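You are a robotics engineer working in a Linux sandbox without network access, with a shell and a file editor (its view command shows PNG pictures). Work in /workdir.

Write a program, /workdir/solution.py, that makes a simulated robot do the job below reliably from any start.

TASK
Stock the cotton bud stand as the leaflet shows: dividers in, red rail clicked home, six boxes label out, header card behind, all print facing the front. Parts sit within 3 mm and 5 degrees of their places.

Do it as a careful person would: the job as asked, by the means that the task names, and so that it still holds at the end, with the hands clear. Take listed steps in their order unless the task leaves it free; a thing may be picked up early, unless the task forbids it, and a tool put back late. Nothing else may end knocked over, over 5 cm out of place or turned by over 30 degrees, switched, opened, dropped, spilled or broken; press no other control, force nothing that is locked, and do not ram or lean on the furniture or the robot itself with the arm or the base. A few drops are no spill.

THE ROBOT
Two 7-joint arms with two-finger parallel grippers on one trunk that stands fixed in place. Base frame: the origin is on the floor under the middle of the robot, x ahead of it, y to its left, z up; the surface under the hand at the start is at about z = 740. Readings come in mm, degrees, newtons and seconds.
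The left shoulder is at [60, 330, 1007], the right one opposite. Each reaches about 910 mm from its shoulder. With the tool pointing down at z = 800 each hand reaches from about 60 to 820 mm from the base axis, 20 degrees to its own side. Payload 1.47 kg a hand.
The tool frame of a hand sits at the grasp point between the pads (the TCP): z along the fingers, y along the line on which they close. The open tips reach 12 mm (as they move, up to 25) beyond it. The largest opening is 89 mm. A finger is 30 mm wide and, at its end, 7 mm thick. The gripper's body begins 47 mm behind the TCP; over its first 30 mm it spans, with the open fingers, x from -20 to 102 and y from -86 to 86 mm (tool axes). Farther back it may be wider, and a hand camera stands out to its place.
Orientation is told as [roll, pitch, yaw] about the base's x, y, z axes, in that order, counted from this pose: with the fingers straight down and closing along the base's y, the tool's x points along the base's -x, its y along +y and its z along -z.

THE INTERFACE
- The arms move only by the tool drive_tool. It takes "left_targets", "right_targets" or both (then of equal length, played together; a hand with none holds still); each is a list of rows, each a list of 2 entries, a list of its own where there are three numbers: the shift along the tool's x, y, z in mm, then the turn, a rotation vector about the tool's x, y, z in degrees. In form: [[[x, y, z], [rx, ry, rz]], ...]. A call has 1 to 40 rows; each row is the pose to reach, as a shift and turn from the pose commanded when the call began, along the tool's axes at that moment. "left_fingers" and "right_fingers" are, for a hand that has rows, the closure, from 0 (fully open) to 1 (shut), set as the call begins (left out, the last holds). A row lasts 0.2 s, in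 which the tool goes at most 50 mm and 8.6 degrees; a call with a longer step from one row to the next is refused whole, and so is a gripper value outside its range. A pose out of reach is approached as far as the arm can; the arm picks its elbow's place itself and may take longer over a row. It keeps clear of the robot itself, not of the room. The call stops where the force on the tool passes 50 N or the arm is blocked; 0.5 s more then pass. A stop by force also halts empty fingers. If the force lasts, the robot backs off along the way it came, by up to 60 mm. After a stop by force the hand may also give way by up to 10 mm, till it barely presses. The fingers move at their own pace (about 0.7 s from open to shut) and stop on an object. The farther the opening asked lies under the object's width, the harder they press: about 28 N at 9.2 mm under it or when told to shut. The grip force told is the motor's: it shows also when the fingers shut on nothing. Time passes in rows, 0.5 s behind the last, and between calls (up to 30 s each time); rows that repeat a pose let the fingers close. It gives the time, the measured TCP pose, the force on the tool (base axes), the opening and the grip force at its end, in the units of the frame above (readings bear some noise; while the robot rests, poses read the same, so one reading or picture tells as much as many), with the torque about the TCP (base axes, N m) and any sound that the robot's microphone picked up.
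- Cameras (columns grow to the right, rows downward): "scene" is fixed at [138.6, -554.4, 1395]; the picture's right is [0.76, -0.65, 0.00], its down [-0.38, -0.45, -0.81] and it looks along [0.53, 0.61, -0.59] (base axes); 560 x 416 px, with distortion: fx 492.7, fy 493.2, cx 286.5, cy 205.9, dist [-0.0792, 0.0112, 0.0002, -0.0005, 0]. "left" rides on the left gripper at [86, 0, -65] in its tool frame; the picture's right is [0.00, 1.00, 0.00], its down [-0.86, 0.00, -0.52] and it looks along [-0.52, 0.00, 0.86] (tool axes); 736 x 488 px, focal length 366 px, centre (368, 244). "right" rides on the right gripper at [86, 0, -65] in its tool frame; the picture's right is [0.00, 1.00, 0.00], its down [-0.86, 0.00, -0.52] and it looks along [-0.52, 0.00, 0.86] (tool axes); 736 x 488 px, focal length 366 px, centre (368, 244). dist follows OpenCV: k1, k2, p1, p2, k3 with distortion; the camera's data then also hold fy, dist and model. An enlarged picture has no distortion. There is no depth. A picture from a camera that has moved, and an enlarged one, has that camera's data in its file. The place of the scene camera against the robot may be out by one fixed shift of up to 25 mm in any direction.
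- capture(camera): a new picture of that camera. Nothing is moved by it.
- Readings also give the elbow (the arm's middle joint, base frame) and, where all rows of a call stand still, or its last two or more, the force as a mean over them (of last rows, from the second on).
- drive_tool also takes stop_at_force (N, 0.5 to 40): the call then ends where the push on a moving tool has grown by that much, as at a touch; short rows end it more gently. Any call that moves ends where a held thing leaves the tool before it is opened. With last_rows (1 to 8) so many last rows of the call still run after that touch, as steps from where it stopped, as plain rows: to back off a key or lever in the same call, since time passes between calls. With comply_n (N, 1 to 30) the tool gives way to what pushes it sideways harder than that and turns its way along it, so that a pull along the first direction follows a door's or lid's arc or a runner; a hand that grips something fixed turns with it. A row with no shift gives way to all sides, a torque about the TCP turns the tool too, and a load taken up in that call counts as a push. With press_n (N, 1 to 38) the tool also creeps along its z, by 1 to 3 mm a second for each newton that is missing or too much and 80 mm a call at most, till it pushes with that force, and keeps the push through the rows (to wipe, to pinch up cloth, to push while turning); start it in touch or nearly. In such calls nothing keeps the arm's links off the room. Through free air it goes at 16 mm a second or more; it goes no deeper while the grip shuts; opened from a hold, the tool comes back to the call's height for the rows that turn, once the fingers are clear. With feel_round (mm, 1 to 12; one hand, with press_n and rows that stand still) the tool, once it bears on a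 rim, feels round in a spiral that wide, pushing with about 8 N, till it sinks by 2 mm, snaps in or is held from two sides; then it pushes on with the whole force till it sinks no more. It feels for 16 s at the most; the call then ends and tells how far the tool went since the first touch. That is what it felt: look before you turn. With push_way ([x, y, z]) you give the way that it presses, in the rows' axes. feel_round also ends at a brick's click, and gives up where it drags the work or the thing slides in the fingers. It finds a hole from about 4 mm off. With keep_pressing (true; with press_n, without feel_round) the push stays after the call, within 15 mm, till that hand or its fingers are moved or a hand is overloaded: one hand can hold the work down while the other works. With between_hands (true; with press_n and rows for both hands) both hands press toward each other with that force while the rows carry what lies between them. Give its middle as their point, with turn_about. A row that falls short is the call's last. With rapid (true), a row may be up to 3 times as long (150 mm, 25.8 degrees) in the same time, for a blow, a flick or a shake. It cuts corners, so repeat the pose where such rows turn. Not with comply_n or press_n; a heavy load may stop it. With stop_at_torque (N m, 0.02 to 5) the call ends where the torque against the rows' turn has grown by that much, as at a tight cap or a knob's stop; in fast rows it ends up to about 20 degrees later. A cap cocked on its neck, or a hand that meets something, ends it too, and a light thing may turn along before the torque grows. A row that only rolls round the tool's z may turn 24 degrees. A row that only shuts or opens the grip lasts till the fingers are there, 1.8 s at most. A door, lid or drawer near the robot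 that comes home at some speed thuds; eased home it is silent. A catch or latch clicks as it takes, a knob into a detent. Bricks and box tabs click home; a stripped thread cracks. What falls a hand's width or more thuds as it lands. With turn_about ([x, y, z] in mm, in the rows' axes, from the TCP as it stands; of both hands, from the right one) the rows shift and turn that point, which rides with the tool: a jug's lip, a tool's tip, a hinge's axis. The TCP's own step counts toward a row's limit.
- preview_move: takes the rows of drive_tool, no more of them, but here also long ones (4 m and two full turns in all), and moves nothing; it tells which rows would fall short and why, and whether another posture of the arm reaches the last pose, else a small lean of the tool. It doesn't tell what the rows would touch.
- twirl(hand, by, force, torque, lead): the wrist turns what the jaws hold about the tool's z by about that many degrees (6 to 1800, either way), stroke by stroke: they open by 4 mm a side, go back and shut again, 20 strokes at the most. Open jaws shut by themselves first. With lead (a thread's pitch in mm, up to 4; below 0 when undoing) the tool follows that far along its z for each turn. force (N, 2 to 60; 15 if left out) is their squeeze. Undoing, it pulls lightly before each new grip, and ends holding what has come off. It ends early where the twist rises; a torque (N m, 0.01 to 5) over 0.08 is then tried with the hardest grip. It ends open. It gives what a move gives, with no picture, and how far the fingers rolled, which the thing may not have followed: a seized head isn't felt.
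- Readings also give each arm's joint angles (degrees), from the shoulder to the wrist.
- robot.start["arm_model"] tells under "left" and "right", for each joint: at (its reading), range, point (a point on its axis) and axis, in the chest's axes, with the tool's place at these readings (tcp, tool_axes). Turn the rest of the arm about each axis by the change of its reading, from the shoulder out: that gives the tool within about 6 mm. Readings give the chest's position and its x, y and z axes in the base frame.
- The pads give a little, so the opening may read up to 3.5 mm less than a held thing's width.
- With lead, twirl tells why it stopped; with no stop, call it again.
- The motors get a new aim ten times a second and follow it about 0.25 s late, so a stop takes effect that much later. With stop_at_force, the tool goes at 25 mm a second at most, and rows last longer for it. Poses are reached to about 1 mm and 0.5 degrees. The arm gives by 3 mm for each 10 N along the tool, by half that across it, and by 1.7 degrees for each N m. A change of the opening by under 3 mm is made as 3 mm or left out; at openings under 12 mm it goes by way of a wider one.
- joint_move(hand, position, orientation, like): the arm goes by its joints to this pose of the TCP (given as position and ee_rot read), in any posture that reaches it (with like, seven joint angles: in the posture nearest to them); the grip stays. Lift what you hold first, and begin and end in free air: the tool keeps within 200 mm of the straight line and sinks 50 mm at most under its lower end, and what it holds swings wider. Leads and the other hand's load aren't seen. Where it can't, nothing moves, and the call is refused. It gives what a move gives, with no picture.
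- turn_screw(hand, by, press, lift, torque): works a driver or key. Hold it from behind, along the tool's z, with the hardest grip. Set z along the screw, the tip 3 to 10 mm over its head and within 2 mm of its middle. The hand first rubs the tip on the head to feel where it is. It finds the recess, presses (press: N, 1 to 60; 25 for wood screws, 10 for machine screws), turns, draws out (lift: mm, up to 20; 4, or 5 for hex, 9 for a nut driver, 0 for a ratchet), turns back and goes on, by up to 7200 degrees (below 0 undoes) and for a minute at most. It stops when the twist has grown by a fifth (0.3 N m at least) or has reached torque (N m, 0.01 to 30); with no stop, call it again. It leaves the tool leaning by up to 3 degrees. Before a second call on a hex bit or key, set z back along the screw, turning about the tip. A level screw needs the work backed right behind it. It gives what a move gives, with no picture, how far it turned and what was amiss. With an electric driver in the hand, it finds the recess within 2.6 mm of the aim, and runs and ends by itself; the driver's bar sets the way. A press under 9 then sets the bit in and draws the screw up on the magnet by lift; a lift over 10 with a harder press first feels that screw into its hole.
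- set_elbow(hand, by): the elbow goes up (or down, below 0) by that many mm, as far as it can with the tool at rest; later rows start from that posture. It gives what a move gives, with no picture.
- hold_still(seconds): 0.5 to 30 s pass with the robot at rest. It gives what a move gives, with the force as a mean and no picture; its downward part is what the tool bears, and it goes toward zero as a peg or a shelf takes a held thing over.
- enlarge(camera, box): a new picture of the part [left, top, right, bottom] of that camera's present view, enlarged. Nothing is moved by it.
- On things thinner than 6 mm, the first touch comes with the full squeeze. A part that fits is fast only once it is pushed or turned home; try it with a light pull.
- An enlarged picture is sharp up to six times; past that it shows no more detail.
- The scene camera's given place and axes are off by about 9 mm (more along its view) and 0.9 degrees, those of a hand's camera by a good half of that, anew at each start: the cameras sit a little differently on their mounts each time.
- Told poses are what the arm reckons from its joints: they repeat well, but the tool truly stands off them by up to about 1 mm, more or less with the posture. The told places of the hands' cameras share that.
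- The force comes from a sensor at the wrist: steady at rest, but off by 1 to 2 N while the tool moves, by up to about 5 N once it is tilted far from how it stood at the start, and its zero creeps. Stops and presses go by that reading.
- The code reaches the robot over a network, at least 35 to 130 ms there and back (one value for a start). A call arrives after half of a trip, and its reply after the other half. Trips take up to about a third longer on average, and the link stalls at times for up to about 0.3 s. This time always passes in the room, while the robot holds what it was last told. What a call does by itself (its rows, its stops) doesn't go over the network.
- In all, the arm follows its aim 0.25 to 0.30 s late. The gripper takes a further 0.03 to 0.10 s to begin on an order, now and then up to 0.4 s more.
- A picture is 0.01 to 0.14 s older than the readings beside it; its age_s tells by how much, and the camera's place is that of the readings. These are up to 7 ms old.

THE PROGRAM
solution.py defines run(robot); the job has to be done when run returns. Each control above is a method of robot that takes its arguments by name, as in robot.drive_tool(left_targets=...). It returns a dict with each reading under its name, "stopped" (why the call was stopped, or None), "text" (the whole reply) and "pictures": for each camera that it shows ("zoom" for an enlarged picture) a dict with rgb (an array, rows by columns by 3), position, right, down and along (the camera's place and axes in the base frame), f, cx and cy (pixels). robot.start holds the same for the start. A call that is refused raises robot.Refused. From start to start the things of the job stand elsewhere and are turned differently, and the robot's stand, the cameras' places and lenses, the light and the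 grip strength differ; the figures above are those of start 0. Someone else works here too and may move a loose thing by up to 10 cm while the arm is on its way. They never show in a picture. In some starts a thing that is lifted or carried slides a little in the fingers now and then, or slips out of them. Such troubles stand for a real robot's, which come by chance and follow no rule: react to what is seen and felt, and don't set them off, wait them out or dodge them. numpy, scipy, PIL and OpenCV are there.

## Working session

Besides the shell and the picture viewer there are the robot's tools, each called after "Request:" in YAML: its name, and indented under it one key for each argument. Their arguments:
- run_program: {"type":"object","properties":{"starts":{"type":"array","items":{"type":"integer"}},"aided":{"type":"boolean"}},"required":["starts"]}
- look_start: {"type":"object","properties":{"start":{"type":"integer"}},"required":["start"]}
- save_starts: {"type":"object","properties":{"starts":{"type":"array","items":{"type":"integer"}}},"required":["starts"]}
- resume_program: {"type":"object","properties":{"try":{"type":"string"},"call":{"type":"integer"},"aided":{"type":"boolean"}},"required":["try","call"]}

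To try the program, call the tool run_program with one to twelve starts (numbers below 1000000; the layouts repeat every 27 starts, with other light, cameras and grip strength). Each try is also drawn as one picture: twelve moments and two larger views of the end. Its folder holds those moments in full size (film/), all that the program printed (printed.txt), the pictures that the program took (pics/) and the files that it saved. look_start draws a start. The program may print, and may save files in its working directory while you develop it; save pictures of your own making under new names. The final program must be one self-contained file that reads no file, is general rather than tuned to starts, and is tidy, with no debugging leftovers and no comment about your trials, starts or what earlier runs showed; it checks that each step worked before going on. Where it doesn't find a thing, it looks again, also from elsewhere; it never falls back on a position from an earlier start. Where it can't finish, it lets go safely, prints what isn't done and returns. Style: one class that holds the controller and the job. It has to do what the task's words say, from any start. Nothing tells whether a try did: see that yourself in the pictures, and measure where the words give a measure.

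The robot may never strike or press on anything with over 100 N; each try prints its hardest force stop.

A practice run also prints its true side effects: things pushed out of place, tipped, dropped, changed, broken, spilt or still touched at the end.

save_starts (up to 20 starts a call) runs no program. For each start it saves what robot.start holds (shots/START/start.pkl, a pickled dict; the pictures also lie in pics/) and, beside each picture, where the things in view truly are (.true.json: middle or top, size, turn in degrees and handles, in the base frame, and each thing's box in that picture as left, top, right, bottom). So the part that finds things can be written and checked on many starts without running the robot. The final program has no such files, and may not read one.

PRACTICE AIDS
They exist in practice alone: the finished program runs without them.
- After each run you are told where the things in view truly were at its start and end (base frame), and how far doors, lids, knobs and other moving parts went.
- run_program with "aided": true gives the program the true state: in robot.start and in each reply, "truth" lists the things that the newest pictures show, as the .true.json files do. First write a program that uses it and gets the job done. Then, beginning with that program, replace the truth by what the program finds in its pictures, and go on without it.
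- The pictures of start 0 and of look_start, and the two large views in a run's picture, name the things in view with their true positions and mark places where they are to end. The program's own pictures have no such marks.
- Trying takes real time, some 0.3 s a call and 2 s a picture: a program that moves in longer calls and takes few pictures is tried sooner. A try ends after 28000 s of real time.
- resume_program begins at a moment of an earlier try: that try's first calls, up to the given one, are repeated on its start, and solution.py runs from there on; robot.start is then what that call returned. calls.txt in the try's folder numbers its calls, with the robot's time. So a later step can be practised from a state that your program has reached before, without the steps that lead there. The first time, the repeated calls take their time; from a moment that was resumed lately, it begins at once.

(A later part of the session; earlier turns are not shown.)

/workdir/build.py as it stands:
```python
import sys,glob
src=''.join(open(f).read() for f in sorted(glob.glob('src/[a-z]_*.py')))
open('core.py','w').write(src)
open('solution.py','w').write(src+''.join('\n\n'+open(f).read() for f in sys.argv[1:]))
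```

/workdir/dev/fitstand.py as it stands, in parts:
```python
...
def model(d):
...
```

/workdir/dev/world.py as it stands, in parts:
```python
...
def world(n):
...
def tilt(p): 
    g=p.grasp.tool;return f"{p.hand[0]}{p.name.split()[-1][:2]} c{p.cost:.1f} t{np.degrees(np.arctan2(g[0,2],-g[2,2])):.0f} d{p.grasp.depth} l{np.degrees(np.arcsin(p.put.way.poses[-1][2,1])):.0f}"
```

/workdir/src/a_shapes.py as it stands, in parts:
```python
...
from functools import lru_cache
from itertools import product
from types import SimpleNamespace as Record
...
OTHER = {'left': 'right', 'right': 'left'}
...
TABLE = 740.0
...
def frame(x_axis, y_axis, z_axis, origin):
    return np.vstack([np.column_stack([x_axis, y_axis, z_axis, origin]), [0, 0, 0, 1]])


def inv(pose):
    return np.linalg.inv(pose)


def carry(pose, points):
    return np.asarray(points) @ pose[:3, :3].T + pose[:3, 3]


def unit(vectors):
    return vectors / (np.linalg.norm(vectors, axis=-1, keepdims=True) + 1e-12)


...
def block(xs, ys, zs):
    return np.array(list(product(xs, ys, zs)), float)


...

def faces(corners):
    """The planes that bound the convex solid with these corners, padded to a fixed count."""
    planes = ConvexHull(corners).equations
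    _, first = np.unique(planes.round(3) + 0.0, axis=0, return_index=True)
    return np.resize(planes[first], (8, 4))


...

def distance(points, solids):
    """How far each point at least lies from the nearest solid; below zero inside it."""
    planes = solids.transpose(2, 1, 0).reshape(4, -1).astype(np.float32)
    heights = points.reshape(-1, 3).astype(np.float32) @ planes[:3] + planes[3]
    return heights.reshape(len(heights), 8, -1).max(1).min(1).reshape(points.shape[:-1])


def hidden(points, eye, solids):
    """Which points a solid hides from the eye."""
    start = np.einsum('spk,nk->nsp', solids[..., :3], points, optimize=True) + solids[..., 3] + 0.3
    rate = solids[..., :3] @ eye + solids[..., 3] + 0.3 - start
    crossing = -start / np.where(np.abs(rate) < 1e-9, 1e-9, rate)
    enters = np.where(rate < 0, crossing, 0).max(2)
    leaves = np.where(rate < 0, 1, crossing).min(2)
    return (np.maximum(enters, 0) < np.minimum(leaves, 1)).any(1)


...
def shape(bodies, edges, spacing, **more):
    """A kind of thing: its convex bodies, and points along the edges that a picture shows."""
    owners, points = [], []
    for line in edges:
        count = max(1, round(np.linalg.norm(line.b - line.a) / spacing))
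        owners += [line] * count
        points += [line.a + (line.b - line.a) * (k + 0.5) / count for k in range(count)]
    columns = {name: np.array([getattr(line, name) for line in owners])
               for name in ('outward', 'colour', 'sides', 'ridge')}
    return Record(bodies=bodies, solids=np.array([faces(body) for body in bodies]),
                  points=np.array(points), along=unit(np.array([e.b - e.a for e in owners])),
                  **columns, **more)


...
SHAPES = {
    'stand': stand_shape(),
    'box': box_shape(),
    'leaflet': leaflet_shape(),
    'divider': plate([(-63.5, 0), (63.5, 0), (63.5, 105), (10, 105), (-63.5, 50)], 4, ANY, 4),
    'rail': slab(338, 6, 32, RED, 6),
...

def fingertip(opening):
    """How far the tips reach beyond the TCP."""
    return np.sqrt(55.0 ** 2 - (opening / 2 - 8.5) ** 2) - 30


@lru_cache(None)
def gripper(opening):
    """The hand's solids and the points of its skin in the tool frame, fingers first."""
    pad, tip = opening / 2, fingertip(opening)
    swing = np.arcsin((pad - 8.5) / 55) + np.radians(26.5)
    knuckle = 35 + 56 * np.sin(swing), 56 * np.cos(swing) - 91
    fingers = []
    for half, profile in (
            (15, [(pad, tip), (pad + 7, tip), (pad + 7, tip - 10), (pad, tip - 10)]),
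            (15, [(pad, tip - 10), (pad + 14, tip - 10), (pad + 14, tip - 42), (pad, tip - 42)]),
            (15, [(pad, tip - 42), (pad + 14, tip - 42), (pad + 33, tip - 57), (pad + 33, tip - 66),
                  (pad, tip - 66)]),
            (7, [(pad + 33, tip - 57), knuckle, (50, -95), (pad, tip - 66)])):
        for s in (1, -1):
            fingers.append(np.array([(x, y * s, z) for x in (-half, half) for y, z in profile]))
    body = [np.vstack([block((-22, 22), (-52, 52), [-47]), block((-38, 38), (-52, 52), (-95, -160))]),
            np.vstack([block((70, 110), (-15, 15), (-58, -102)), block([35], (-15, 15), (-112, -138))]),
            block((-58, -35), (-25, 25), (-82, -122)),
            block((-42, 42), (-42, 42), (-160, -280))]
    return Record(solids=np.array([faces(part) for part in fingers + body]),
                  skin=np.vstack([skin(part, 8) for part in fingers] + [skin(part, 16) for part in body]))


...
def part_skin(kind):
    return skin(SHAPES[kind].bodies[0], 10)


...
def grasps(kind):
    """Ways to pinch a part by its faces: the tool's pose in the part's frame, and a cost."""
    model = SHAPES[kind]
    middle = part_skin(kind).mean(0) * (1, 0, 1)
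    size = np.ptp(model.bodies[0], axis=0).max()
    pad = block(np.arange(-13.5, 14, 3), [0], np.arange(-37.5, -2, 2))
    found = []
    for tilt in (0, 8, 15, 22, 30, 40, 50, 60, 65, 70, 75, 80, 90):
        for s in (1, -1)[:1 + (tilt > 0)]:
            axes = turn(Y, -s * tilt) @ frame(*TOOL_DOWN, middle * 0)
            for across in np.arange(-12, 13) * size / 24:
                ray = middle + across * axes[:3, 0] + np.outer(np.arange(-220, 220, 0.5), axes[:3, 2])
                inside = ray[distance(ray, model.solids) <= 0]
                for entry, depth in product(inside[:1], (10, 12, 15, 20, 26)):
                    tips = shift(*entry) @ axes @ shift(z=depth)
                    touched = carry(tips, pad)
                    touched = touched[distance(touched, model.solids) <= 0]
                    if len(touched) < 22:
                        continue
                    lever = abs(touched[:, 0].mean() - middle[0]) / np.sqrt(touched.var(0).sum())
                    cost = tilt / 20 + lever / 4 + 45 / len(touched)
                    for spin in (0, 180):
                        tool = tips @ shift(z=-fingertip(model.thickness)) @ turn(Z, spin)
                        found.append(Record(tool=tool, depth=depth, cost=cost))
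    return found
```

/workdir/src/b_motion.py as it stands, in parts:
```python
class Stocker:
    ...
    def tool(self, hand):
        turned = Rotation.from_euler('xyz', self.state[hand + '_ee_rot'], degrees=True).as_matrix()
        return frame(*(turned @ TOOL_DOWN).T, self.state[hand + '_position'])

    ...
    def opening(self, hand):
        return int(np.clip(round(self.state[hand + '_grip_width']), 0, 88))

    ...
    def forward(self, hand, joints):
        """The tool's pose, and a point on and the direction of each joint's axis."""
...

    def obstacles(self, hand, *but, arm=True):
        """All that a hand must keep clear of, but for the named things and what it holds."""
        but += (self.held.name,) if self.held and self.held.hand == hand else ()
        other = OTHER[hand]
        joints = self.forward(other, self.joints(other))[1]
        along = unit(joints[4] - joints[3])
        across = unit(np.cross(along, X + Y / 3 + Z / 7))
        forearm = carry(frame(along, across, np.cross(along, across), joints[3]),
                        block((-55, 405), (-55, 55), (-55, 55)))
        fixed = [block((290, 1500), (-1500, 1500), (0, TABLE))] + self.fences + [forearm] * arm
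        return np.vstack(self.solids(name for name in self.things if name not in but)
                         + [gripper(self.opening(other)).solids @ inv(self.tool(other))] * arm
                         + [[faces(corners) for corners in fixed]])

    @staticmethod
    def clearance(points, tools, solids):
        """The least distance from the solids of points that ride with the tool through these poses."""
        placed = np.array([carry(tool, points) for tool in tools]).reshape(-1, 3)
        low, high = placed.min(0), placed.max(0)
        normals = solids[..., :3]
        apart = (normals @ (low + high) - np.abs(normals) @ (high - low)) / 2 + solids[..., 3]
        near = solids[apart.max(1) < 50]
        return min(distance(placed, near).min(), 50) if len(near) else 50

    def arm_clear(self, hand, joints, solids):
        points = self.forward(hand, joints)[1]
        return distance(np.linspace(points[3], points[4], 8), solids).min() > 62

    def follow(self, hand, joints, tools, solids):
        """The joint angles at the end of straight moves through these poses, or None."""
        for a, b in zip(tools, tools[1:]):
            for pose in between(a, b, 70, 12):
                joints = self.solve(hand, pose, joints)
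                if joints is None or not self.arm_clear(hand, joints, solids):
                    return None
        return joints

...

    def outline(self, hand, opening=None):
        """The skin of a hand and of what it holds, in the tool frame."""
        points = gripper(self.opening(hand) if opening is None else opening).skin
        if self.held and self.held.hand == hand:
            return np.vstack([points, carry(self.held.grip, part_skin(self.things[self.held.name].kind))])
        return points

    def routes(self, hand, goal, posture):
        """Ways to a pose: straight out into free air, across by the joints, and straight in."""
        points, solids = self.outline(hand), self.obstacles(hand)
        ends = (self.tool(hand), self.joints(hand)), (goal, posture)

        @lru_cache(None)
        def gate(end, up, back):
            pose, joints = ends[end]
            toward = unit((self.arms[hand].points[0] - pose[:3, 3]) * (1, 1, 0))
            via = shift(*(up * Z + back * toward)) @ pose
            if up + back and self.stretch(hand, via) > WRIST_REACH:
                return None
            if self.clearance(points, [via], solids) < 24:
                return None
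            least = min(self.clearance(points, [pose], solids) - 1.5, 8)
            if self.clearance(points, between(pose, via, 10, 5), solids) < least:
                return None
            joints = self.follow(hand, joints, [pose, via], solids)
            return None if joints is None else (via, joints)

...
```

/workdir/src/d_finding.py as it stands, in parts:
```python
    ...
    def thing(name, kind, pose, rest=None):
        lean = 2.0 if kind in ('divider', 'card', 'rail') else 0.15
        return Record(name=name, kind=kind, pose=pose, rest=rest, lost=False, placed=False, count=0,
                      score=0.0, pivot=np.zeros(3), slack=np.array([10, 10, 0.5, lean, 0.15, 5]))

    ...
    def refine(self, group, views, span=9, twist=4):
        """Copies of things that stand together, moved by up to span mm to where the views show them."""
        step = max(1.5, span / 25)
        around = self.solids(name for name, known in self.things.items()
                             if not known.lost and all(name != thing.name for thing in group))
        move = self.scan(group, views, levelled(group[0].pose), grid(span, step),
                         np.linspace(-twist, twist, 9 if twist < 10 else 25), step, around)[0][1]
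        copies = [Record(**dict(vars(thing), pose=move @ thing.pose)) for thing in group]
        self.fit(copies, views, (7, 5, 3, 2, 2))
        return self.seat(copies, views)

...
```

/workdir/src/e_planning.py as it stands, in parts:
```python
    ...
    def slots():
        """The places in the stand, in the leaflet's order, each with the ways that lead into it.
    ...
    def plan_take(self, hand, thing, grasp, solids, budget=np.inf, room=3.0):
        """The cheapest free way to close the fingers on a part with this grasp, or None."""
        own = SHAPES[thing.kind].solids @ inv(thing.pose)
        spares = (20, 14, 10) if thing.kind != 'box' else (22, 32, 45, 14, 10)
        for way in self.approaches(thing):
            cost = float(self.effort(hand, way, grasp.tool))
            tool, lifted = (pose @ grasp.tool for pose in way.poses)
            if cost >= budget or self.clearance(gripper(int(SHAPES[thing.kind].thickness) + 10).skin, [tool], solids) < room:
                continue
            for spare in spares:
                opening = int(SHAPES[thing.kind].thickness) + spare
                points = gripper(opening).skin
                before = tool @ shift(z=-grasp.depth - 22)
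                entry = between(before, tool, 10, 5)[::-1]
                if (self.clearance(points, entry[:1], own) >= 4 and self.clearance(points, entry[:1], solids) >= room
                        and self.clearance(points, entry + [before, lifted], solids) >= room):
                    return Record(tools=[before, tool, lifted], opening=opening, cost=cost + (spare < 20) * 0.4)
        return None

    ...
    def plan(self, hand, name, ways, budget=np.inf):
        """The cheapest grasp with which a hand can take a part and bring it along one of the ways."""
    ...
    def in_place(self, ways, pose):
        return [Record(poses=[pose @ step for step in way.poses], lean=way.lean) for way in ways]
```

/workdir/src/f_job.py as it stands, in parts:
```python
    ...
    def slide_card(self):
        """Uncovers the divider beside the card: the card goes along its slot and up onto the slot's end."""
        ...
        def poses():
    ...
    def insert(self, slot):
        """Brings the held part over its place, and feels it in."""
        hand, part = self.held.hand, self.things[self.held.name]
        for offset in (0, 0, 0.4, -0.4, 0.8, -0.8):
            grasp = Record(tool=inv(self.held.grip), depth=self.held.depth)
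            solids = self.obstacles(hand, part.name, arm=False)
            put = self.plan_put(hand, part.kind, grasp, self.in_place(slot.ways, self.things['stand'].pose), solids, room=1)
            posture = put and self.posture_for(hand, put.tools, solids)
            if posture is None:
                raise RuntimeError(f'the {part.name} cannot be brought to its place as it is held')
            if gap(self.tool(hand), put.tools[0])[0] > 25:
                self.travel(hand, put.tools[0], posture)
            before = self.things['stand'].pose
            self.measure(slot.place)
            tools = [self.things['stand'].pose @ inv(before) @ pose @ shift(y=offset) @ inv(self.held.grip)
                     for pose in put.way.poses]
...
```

```bash
cd /workdir && python - <<'E'
p='src/a_shapes.py';s=open(p).read()
a=s.index("def faces(");b=s.index("def distance(")
s=s[:a]+'''def bulk(bodies, spacing):
    """Convex bodies, given by their corners, as eight planes each and as points along their edges."""
    solids, rims = [], []
    for corners in bodies:
        planes = ConvexHull(corners).equations
        planes = planes[np.unique(planes.round(3) + 0.0, axis=0, return_index=True)[1]]
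        solids.append(np.resize(planes, (8, 4)))
        on = np.abs(corners @ planes[:, :3].T + planes[:, 3]) < 1e-3
        for (a, on_a), (b, on_b) in combinations(zip(corners, on), 2):
            if (on_a & on_b).sum() > 1:
                rims.append(np.linspace(a, b, int(np.linalg.norm(b - a) / spacing) + 2))
    return Record(solids=np.array(solids), rims=np.unique(np.vstack(rims).round(2), axis=0))


def joined(placed):
    """One bulk of several, each given with its pose."""
    return Record(solids=np.vstack([each.solids @ inv(pose) for each, pose in placed]),
                  rims=np.vstack([carry(pose, each.rims) for each, pose in placed]))


'''+s[b:]
s=s.replace('''def hidden(points''','''def clearance(mover, poses, around, enough=10.0):
    """How near a bulk comes to another one in these poses, where that is less than enough."""
    placed = np.vstack([carry(pose, mover.rims) for pose in poses])
    low, high = placed.min(0) - enough, placed.max(0) + enough
    normals = around.solids[..., :3]
    apart = (normals @ (low + high) - np.abs(normals) @ (high - low)) / 2 + around.solids[..., 3]
    solids = around.solids[apart.max(1) < 0]
    rims = around.rims[((around.rims > low) & (around.rims < high)).all(1)]
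    least = min(distance(placed, solids).min(), enough) if len(solids) else enough
    if len(rims) and least > 0:
        least = min(least, distance(np.vstack([carry(inv(pose), rims) for pose in poses]), mover.solids).min())
    return least


def hidden(points''')
s=s.replace("from itertools import product","from itertools import combinations, product")
s=s.replace('''    return Record(bodies=bodies, solids=np.array([faces(body) for body in bodies]),
                  points=np.array(points), along=unit(np.array([e.b - e.a for e in owners])),
                  **columns, **more)''','''    return Record(corners=bodies[0], points=np.array(points), **vars(bulk(bodies, 6)),
                  along=unit(np.array([e.b - e.a for e in owners])), **columns, **more)''')
s=s.replace("The hand's solids and the points of its skin in the tool frame, fingers first.","The hand's bulk in the tool frame, fingers first.")
a=s.index("    return Record(solids=np.array([faces(part) for part in fingers + body])");b=s.index("@lru_cache(None)\ndef grasps")
s=s[:a]+"    return bulk(fingers + body, 16)\n\n\n"+s[b:]
s=s.replace("middle = part_skin(kind).mean(0) * (1, 0, 1)","middle = model.rims.mean(0) * (1, 0, 1)").replace("np.ptp(model.bodies[0], axis=0)","np.ptp(model.corners, axis=0)")
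open(p,'w').write(s)

p='src/b_motion.py';s=open(p).read()
a=s.index("    def obstacles(");b=s.index("    def arm_clear(")
s=s[:a]+'''    def obstacles(self, hand, *but, arm=True):
        """All that a hand must keep clear of, but for the named things and what it holds."""
        but += (self.held.name,) if self.held and self.held.hand == hand else ()
        placed = [(SHAPES[thing.kind], thing.pose) for name, thing in self.things.items() if name not in but]
        placed.append((bulk([block((290, 1500), (-1500, 1500), (0, TABLE))] + self.fences, 1e4), np.eye(4)))
        if arm:
            other = OTHER[hand]
            joints = self.forward(other, self.joints(other))[1]
            along = unit(joints[4] - joints[3])
            across = unit(np.cross(along, X + Y / 3 + Z / 7))
            placed += [(FOREARM, frame(along, across, np.cross(along, across), joints[3])),
                       (gripper(self.opening(other)), self.tool(other))]
        return joined(placed)

'''+s[b:]
a=s.index("    def outline(");b=s.index("    def routes(")
s=s[:a]+'''    def outline(self, hand):
        """The bulk of a hand and of what it holds, in the tool frame."""
        placed = [(gripper(self.opening(hand)), np.eye(4))]
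        if self.held and self.held.hand == hand:
            placed.append((SHAPES[self.things[self.held.name].kind], self.held.grip))
        return joined(placed)

'''+s[b:]
s=s.replace("def arm_clear(self, hand, joints, solids):","def arm_clear(self, hand, joints, around):").replace("8), solids).min() > 62","8), around.solids).min() > 62")
a=s.index("    def follow(")
h,t=s[:a],s[a:]
t=t.replace("solids","around").replace("self.clearance(points,","clearance(mover,").replace("points, around = self.outline","mover, around = self.outline").replace("around, points, options =","around, mover, options =")
t=t.replace("[via], around) < 24","[via], around, 24) < 24").replace("[tool], around) < 20","[tool], around, 20) < 20").replace("[pose], around) > 35","[pose], around, 35) >= 35")
s=h+t
open(p,'w').write(s)
p='src/a_shapes.py';s=open(p).read()
s=s.replace('''

def fingertip(''','''FOREARM = bulk([block((-55, 405), (-55, 55), (-55, 55))], 25)


def fingertip(''')
open(p,'w').write(s)

p='src/e_planning.py';s=open(p).read()
s=s.replace("own = SHAPES[thing.kind].solids @ inv(thing.pose)","own = joined([(SHAPES[thing.kind], thing.pose)])")
s=s.replace("self.clearance(","clearance(").replace(".skin","").replace("solids","around").replace("points = gripper","mover = gripper").replace("clearance(points","clearance(mover")
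open(p,'w').write(s)
p='src/f_job.py';s=open(p).read()
s=s.replace(".bodies[0]",".corners").replace("solids = self.obstacles","around = self.obstacles").replace("pose), solids, room=1","pose), around, room=1").replace("put.tools, solids)","put.tools, around)")
open(p,'w').write(s)
p='src/d_finding.py';s=open(p).read()
s=s.replace(".bodies[0]",".corners")
s=s.replace("copies = [Record(**dict(vars(thing), pose=move @ thing.pose)) for thing in group]","""copies = [Record(**vars(thing)) for thing in group]
        for copy in copies:
            copy.pose, copy.slack = move @ copy.pose, np.minimum(copy.slack, (1, 3, 3, 3, 3, 2))""")
open(p,'w').write(s)
E
python build.py; cat > t2.py <<'E'
from dev.world import *
for n in range(27):
    s=world(n);S=s.things['stand'].pose;sl=s.slots();o=[];t=time.time()
    card=s.things['card']
    def grab(p): o.append(tilt(p));s.things['card'].pose=p.put.way.poses[-1];raise KeyError
    s.grab=grab
    try: s.slide_card()
    except KeyError: pass
    except RuntimeError: o.append('NONE card')
    p=s.plan('left','divider 1',s.in_place(sl[1].ways,S),12);o.append(tilt(p) if p else 'NONE')
    print(n,o,p and carry(p.grasp.tool,25*Z).round(),p and p.take.opening,round(time.time()-t,1),flush=True)
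E
OMP_NUM_THREADS=1 OPENBLAS_NUM_THREADS=1 python t2.py
```

```text
0 ['lca c0.4 t0 d26 l0', 'l1 c2.6 t22 d26 l0'] [-32.   0.  41.] 24 2.3
1 ['lca c0.4 t0 d26 l0', 'l1 c2.5 t22 d26 l0'] [-32.   0.  41.] 24 1.3
2 ['lca c0.4 t0 d26 l0', 'l1 c2.6 t22 d26 l0'] [-36.   0.  38.] 24 1.5
3 ['lca c0.4 t0 d26 l0', 'l1 c2.5 t22 d26 l0'] [-32.   0.  41.] 24 1.4
4 ['lca c0.9 t8 d26 l0', 'l1 c2.6 t22 d26 l0'] [-36.   0.  38.] 24 1.3
5 ['lca c0.4 t0 d26 l0', 'l1 c2.5 t22 d26 l0'] [-32.   0.  41.] 24 1.6
6 ['lca c0.4 t0 d26 l0', 'l1 c2.6 t22 d26 l0'] [-36.   0.  38.] 24 1.7
7 ['lca c0.4 t0 d26 l0', 'l1 c2.7 t22 d26 l0'] [-36.   0.  38.] 24 1.7
8 ['lca c0.4 t0 d26 l0', 'l1 c2.4 t15 d26 l0'] [-45.   0.  33.] 24 1.1
9 ['lca c0.9 t8 d26 l0', 'l1 c2.5 t22 d26 l0'] [-32.   0.  41.] 24 1.2
10 ['lca c0.4 t0 d26 l0', 'l1 c2.5 t22 d26 l0'] [-32.   0.  41.] 24 1.3
11 ['lca c0.9 t8 d26 l0', 'l1 c2.5 t22 d26 l0'] [-32.   0.  41.] 24 1.1
12 ['lca c0.4 t0 d26 l0', 'l1 c2.6 t22 d26 l0'] [-36.   0.  38.] 24 1.8
13 ['lca c0.4 t0 d26 l0', 'l1 c2.5 t22 d26 l0'] [-32.   0.  41.] 24 1.3
14 ['lca c0.8 t0 d26 l0', 'l1 c2.5 t22 d26 l0'] [-32.   0.  41.] 24 1.4
15 ['lca c0.4 t0 d26 l0', 'l1 c2.6 t22 d26 l0'] [-36.   0.  38.] 24 0.8
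16 ['lca c0.4 t0 d26 l0', 'l1 c2.4 t15 d26 l0'] [-45.   0.  33.] 24 1.4
17 ['lca c0.4 t0 d26 l0', 'l1 c2.7 t22 d26 l0'] [-36.   0.  38.] 24 1.5
18 ['lca c0.4 t0 d26 l0', 'l1 c2.6 t22 d26 l0'] [-36.   0.  38.] 24 1.6
19 ['lca c0.4 t0 d26 l0', 'l1 c2.5 t22 d26 l0'] [-32.   0.  41.] 24 0.9
20 ['lca c0.4 t0 d26 l0', 'l1 c2.5 t22 d26 l0'] [-32.   0.  41.] 24 1.3
21 ['lca c0.4 t0 d26 l0', 'l1 c2.4 t15 d26 l0'] [-45.   0.  33.] 24 0.9
22 ['lca c0.9 t8 d26 l0', 'l1 c2.6 t22 d26 l0'] [-36.   0.  38.] 24 1.4
23 ['lca c1.3 t15 d26 l0', 'l1 c2.5 t22 d26 l0'] [-32.   0.  41.] 24 0.9
24 ['lca c0.4 t0 d26 l0', 'l1 c2.5 t22 d26 l0'] [-32.   0.  41.] 24 1.4
25 ['lca c0.4 t0 d26 l0', 'l1 c2.5 t22 d26 l0'] [-32.   0.  41.] 24 1.8
26 ['lca c0.4 t0 d26 l0', 'l1 c2.5 t22 d26 l0'] [-32.   0.  41.] 24 1.6
```

```bash
cd /workdir && ls && wc -l src/*.py && cat build.py res.sh lg.sh && cat src/a_shapes.py
```

```text
build.py
core.py
dev
lay.png
lay.py
lg.sh
m.png
m2.png
m3.png
o.png
o1
o2
p
pics
res.sh
runs
shots
solution.py
src
start0
t.py
t2.py
t3.py
tab.py
  321 src/a_shapes.py
  271 src/b_motion.py
  198 src/c_vision.py
  173 src/d_finding.py
  113 src/e_planning.py
  161 src/f_job.py
 1237 total
import sys,glob
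src=''.join(open(f).read() for f in sorted(glob.glob('src/[a-z]_*.py')))
open('core.py','w').write(src)
open('solution.py','w').write(src+''.join('\n\n'+open(f).read() for f in sys.argv[1:]))
#!/bin/bash
# res.sh run call [tail]: build with resume from snapshot
sed "s#^RESUME = None#RESUME = '/workdir/runs/$1/snap$2.pkl'#" ${3:-dev/try1.py} > /tmp/tail.py; python build.py dev/rec.py /tmp/tail.py
#!/bin/bash
# lg.sh run from to : compact log
grep -v -E 'hold_still|capture|enlarge' runs/$1/log.txt | awk -v a=${2:-0} -v b=${3:-99999} '$1>=a && $1<=b' | sed -E 's/ q \[[^]]*\]//; s/drive_tool/dr/; s/joint_move/jm/; s/  +/ /g; s/\[ /[/g; s/the force on the tool changed.*/TOUCH/' | cut -c1-${W:-230}
"""Stocks the cotton bud stand: dividers, price rail, six boxes, header card.

Things are found by fitting models of their edges to the hand cameras' pictures; the stand serves
to calibrate those cameras. Grasps and paths are planned against a model of everything in view.
While one hand puts a part in, the other one watches it from the side.

Poses are 4 x 4 matrices in mm. A thing's own frame lies in the middle of its underside, with x
along its length, y toward its back and z up.
"""
from functools import lru_cache
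from itertools import combinations, product
from types import SimpleNamespace as Record

import cv2
import numpy as np
from scipy import ndimage
from scipy.spatial import ConvexHull
from scipy.spatial.transform import Rotation

X, Y, Z = np.eye(3)
HANDS = ('left', 'right')
OTHER = {'left': 'right', 'right': 'left'}
SIDE = {'left': 1, 'right': -1}
TABLE = 740.0
TOOL_DOWN = np.diag([-1.0, 1.0, -1.0])
FULL_OPENING = 88.7
WRIST_REACH = 641.0

# Heights and ledges in the stand's frame.
LOW_FLOOR, HIGH_FLOOR, RIB = 18.0, 66.0, 6.0
DIVIDER_SEAT, RAIL_SEAT, CARD_SEAT = 6.0, 6.0, 46.0
LANE = 115.0
GROOVE_Y, CARD_Y = -70.3, 71.3
REST_SLOT = 20.0
LIFT = {'divider': 32, 'rail': 20, 'box': 14, 'card': 32}

# Ways in which the colour falls across an edge, from its inside to its outside.
GREY = np.array([1, 1, 1]) / 3
DARK = -GREY
YELLOW = np.array([0.4, 0.4, -0.8])
RED = np.array([1.0, -1.0, 0.0])
WOOD = np.array([0.9, 0.0, -0.9])
ANY = np.zeros(3)


def shift(x=0.0, y=0.0, z=0.0):
    pose = np.eye(4)
    pose[:3, 3] = x, y, z
    return pose


def turn(axis, degrees, about=(0.0, 0.0, 0.0)):
    pose = np.eye(4)
    pose[:3, :3] = cv2.Rodrigues(np.radians(degrees) * np.asarray(axis, float))[0]
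    pose[:3, 3] = about - pose[:3, :3] @ about
    return pose


def frame(x_axis, y_axis, z_axis, origin):
    return np.vstack([np.column_stack([x_axis, y_axis, z_axis, origin]), [0, 0, 0, 1]])


def inv(pose):
    return np.linalg.inv(pose)


def carry(pose, points):
    return np.asarray(points) @ pose[:3, :3].T + pose[:3, 3]


def unit(vectors):
    return vectors / (np.linalg.norm(vectors, axis=-1, keepdims=True) + 1e-12)


def to_step(pose):
    """A pose as six numbers: its shift and its rotation vector in degrees."""
    return np.r_[pose[:3, 3], Rotation.from_matrix(pose[:3, :3]).as_rotvec(degrees=True)]


def from_step(step):
    return shift(*step[:3]) @ turn(step[3:], 1.0)


def gap(a, b):
    """How far two poses lie apart, in mm and in degrees."""
    step = to_step(inv(a) @ b)
    return np.linalg.norm(step[:3]), np.linalg.norm(step[3:])


def between(a, b, mm, degrees):
    """Poses on the straight way from a to b, the last one being b."""
    step = to_step(inv(a) @ b)
    count = int(max(np.linalg.norm(step[:3]) / mm, np.linalg.norm(step[3:]) / degrees)) + 1
    return [a @ from_step(step * k / count) for k in range(1, count + 1)]


def levelled(pose):
    """The nearest pose that stands upright on the table."""
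    return shift(*pose[:2, 3], TABLE) @ turn(Z, np.degrees(np.arctan2(pose[1, 0], pose[0, 0])))


def upright(pose):
    """The pose of a plate that no longer leans to either face."""
    return pose @ turn(X, -np.degrees(np.arctan2(pose[2, 1], pose[2, 2])))


def block(xs, ys, zs):
    return np.array(list(product(xs, ys, zs)), float)


def grid(span, step):
    steps = np.arange(-round(span / step), round(span / step) + 1) * step
    return np.array(list(product(steps, steps)), float)


def bulk(bodies, spacing):
    """Convex bodies, given by their corners, as eight planes each and as points along their edges."""
    solids, rims = [], []
    for corners in bodies:
        planes = ConvexHull(corners).equations
        planes = planes[np.unique(planes.round(3) + 0.0, axis=0, return_index=True)[1]]
        solids.append(np.resize(planes, (8, 4)))
        on = np.abs(corners @ planes[:, :3].T + planes[:, 3]) < 1e-3
        for (a, on_a), (b, on_b) in combinations(zip(corners, on), 2):
            if (on_a & on_b).sum() > 1:
                rims.append(np.linspace(a, b, int(np.linalg.norm(b - a) / spacing) + 2))
    return Record(solids=np.array(solids), rims=np.unique(np.vstack(rims).round(2), axis=0))


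def joined(placed):
    """One bulk of several, each given with its pose."""
    return Record(solids=np.vstack([each.solids @ inv(pose) for each, pose in placed]),
                  rims=np.vstack([carry(pose, each.rims) for each, pose in placed]))


def distance(points, solids):
    """How far each point at least lies from the nearest solid; below zero inside it."""
    planes = solids.transpose(2, 1, 0).reshape(4, -1).astype(np.float32)
    heights = points.reshape(-1, 3).astype(np.float32) @ planes[:3] + planes[3]
    return heights.reshape(len(heights), 8, -1).max(1).min(1).reshape(points.shape[:-1])


def clearance(mover, poses, around, enough=10.0):
    """How near a bulk comes to another one in these poses, where that is less than enough."""
    placed = np.vstack([carry(pose, mover.rims) for pose in poses])
    low, high = placed.min(0) - enough, placed.max(0) + enough
    normals = around.solids[..., :3]
    apart = (normals @ (low + high) - np.abs(normals) @ (high - low)) / 2 + around.solids[..., 3]
    solids = around.solids[apart.max(1) < 0]
    rims = around.rims[((around.rims > low) & (around.rims < high)).all(1)]
    least = min(distance(placed, solids).min(), enough) if len(solids) else enough
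    if len(rims) and least > 0:
        least = min(least, distance(np.vstack([carry(inv(pose), rims) for pose in poses]), mover.solids).min())
    return least


def hidden(points, eye, solids):
    """Which points a solid hides from the eye."""
    start = np.einsum('spk,nk->nsp', solids[..., :3], points, optimize=True) + solids[..., 3] + 0.3
    rate = solids[..., :3] @ eye + solids[..., 3] + 0.3 - start
    crossing = -start / np.where(np.abs(rate) < 1e-9, 1e-9, rate)
    enters = np.where(rate < 0, crossing, 0).max(2)
    leaves = np.where(rate < 0, 1, crossing).min(2)
    return (np.maximum(enters, 0) < np.minimum(leaves, 1)).any(1)


def edge(a, b, outward, colour=GREY, sides=(ANY, ANY), ridge=False):
    return Record(a=np.array(a, float), b=np.array(b, float), outward=outward, colour=colour,
                  sides=sides, ridge=ridge)


def shape(bodies, edges, spacing, **more):
    """A kind of thing: its convex bodies, and points along the edges that a picture shows."""
    owners, points = [], []
    for line in edges:
        count = max(1, round(np.linalg.norm(line.b - line.a) / spacing))
        owners += [line] * count
        points += [line.a + (line.b - line.a) * (k + 0.5) / count for k in range(count)]
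    columns = {name: np.array([getattr(line, name) for line in owners])
               for name in ('outward', 'colour', 'sides', 'ridge')}
    return Record(corners=bodies[0], points=np.array(points), **vars(bulk(bodies, 6)),
                  along=unit(np.array([e.b - e.a for e in owners])), **columns, **more)


def plate(outline, thickness, colour, spacing, **more):
    """A shape that has this outline in x and z, given counterclockwise, all through its y."""
    ring = np.array([[x, 0, z] for x, z in outline], float)
    normals = unit(np.cross(Y, np.roll(ring, -1, 0) - ring))
    half, edges = Y * thickness / 2, []
    for a, b, normal, before in zip(ring, np.roll(ring, -1, 0), normals, np.roll(normals, 1, 0)):
        edges.append(edge(a - half, a + half, normal + before, colour, (normal, before)))
        for s in (1, -1):
            edges.append(edge(a + s * half, b + s * half, normal + s * Y, colour, (normal, s * Y)))
    return shape([np.vstack([ring - half, ring + half])], edges, spacing, thickness=thickness, **more)


def slab(length, thickness, height, colour, spacing, **more):
    outline = [(-length / 2, 0), (length / 2, 0), (length / 2, height), (-length / 2, height)]
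    return plate(outline, thickness, colour, spacing, **more)


def stand_shape():
    low, high = LOW_FLOOR, HIGH_FLOOR
    bodies = [block((-174.5, 174.5), (-80.5, 80.5), (0, low)),
              block((-174.5, 174.5), (-1.4, 80.5), (0, high))]
    edges = [edge((-169, -73.9, low), (169, -73.9, low), Y),
             edge((-169, -80.5, low), (169, -80.5, low), -Y),
             edge((-99, 69.1, high), (99, 69.1, high), Y),
             edge((-99, 73.55, high), (99, 73.55, high), -Y),
             edge((-169, 80.5, high), (169, 80.5, high), Y)]
    for s in (1, -1):
        for x, outward in ((55.0 * s, s * X), (60.05 * s, -s * X)):
            edges += [edge((x, -65, low), (x, -22, low), outward),
                      edge((x, -1.4, low + 3), (x, -1.4, high - 3), outward),
                      edge((x, 3, high), (x, 47, high), outward),
                      edge((x, 53, high), (x, 61, high), outward)]
        edges += [edge((56.5 * s, 62.3, high), (58.5 * s, 62.3, high), -Y),
                  edge((100.5 * s, 70.5, high), (100.5 * s, 72.2, high), -s * X)]
        for front, back, top in ((-80.5, -1.4, low + 14), (-1.4, 80.5, high + 14)):
            bodies.append(block((170.7 * s, 174.5 * s), (front, back), (0, top)))
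            for x, outward in ((174.5 * s, s * X), (170.7 * s, -s * X)):
                edges.append(edge((x, front + 1, top), (x, back - 2, top), outward))
    for lane in (-LANE, 0, LANE):
        edges.append(edge((lane - 53, -66.65, low), (lane + 53, -66.65, low), -Y))
        for y, top in ((-18.75, low + RIB), (-0.15, high + RIB), (49.9, high + RIB)):
            for s in (1, -1):
                edges.append(edge((lane - 45, y + 1.3 * s, top), (lane + 45, y + 1.3 * s, top), s * Y))
    for y, top in ((-18.75, low + RIB), (-0.15, high + RIB), (49.9, high + RIB)):
        bodies.append(block((-170, 170), (y - 1.2, y + 1.2), (0, top)))
    return shape(bodies, edges, 6)


def box_shape():
    """A box is known by its lid: the bright rim, the two tabs and the sticker on the right half."""
    top, edges = 76.0, []
    for s in (1, -1):
        edges += [edge((-50, 21 * s, top), (50, 21 * s, top), s * Y, ridge=True),
                  edge((45 * s, -6, top), (45 * s, 6, top), -s * X)]
        for t in (1, -1):
            edges += [edge((53 * s, 9 * t, top), (53 * s, 19 * t, top), s * X, ridge=True),
                      edge((46 * s, 7 * t, top), (51 * s, 7 * t, top), t * Y)]
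    angles = np.linspace(0, 2 * np.pi, 41)
    oval = np.column_stack([20 + 20.05 * np.cos(angles), 13.05 * np.sin(angles), 0 * angles + top])
    edges += [edge(a, b, unit(np.cross(b - a, Z)), YELLOW) for a, b in zip(oval, oval[1:])]
    return shape([block((-53.5, 53.5), (-21.5, 21.5), (0, top))], edges, 3, thickness=43.0)


def leaflet_shape():
    corners = np.array([(-210, -96.5, 0), (210, -96.5, 0), (210, 38, 265), (-210, 38, 265)], float)
    edges = [edge(a, b, unit(a + b - 2 * corners.mean(0)))
             for a, b in zip(corners, np.roll(corners, -1, 0))]
    return shape([np.vstack([corners, corners[:2] * (1, -1, 1)])], edges, 12)


SHAPES = {
    'stand': stand_shape(),
    'box': box_shape(),
    'leaflet': leaflet_shape(),
    'divider': plate([(-63.5, 0), (63.5, 0), (63.5, 105), (10, 105), (-63.5, 50)], 4, ANY, 4),
    'rail': slab(338, 6, 32, RED, 6),
    'card': slab(200, 4, 190, DARK, 7),
    'divider rest': slab(150, 50, 30, WOOD, 6),
    'rail rest': slab(360, 40, 14, WOOD, 10),
    'card rest': slab(220, 75, 30, WOOD, 8),
}
FOREARM = bulk([block((-55, 405), (-55, 55), (-55, 55))], 25)


def fingertip(opening):
    """How far the tips reach beyond the TCP."""
    return np.sqrt(55.0 ** 2 - (opening / 2 - 8.5) ** 2) - 30


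@lru_cache(None)
def gripper(opening):
    """The hand's bulk in the tool frame, fingers first."""
    pad, tip = opening / 2, fingertip(opening)
    swing = np.arcsin((pad - 8.5) / 55) + np.radians(26.5)
    knuckle = 35 + 56 * np.sin(swing), 56 * np.cos(swing) - 91
    fingers = []
    for half, profile in (
            (15, [(pad, tip), (pad + 7, tip), (pad + 7, tip - 10), (pad, tip - 10)]),
            (15, [(pad, tip - 10), (pad + 14, tip - 10), (pad + 14, tip - 42), (pad, tip - 42)]),
            (15, [(pad, tip - 42), (pad + 14, tip - 42), (pad + 33, tip - 57), (pad + 33, tip - 66),
                  (pad, tip - 66)]),
            (7, [(pad + 33, tip - 57), knuckle, (50, -95), (pad, tip - 66)])):
        for s in (1, -1):
            fingers.append(np.array([(x, y * s, z) for x in (-half, half) for y, z in profile]))
    body = [np.vstack([block((-22, 22), (-52, 52), [-47]), block((-38, 38), (-52, 52), (-95, -160))]),
            np.vstack([block((70, 110), (-15, 15), (-58, -102)), block([35], (-15, 15), (-112, -138))]),
            block((-58, -35), (-25, 25), (-82, -122)),
            block((-42, 42), (-42, 42), (-160, -280))]
    return bulk(fingers + body, 16)


@lru_cache(None)
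def grasps(kind):
    """Ways to pinch a part by its faces: the tool's pose in the part's frame, and a cost."""
    model = SHAPES[kind]
    middle = model.rims.mean(0) * (1, 0, 1)
    size = np.ptp(model.corners, axis=0).max()
    pad = block(np.arange(-13.5, 14, 3), [0], np.arange(-37.5, -2, 2))
    found = []
    for tilt in (0, 8, 15, 22, 30, 40, 50, 60, 65, 70, 75, 80, 90):
        for s in (1, -1)[:1 + (tilt > 0)]:
            axes = turn(Y, -s * tilt) @ frame(*TOOL_DOWN, middle * 0)
            for across in np.arange(-12, 13) * size / 24:
                ray = middle + across * axes[:3, 0] + np.outer(np.arange(-220, 220, 0.5), axes[:3, 2])
                inside = ray[distance(ray, model.solids) <= 0]
                for entry, depth in product(inside[:1], (10, 12, 15, 20, 26)):
                    tips = shift(*entry) @ axes @ shift(z=depth)
                    touched = carry(tips, pad)
                    touched = touched[distance(touched, model.solids) <= 0]
                    if len(touched) < 22:
                        continue
                    lever = abs(touched[:, 0].mean() - middle[0]) / np.sqrt(touched.var(0).sum())
                    cost = tilt / 20 + lever / 4 + 45 / len(touched)
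                    for spin in (0, 180):
                        tool = tips @ shift(z=-fingertip(model.thickness)) @ turn(Z, spin)
                        found.append(Record(tool=tool, depth=depth, cost=cost))
    return found
```

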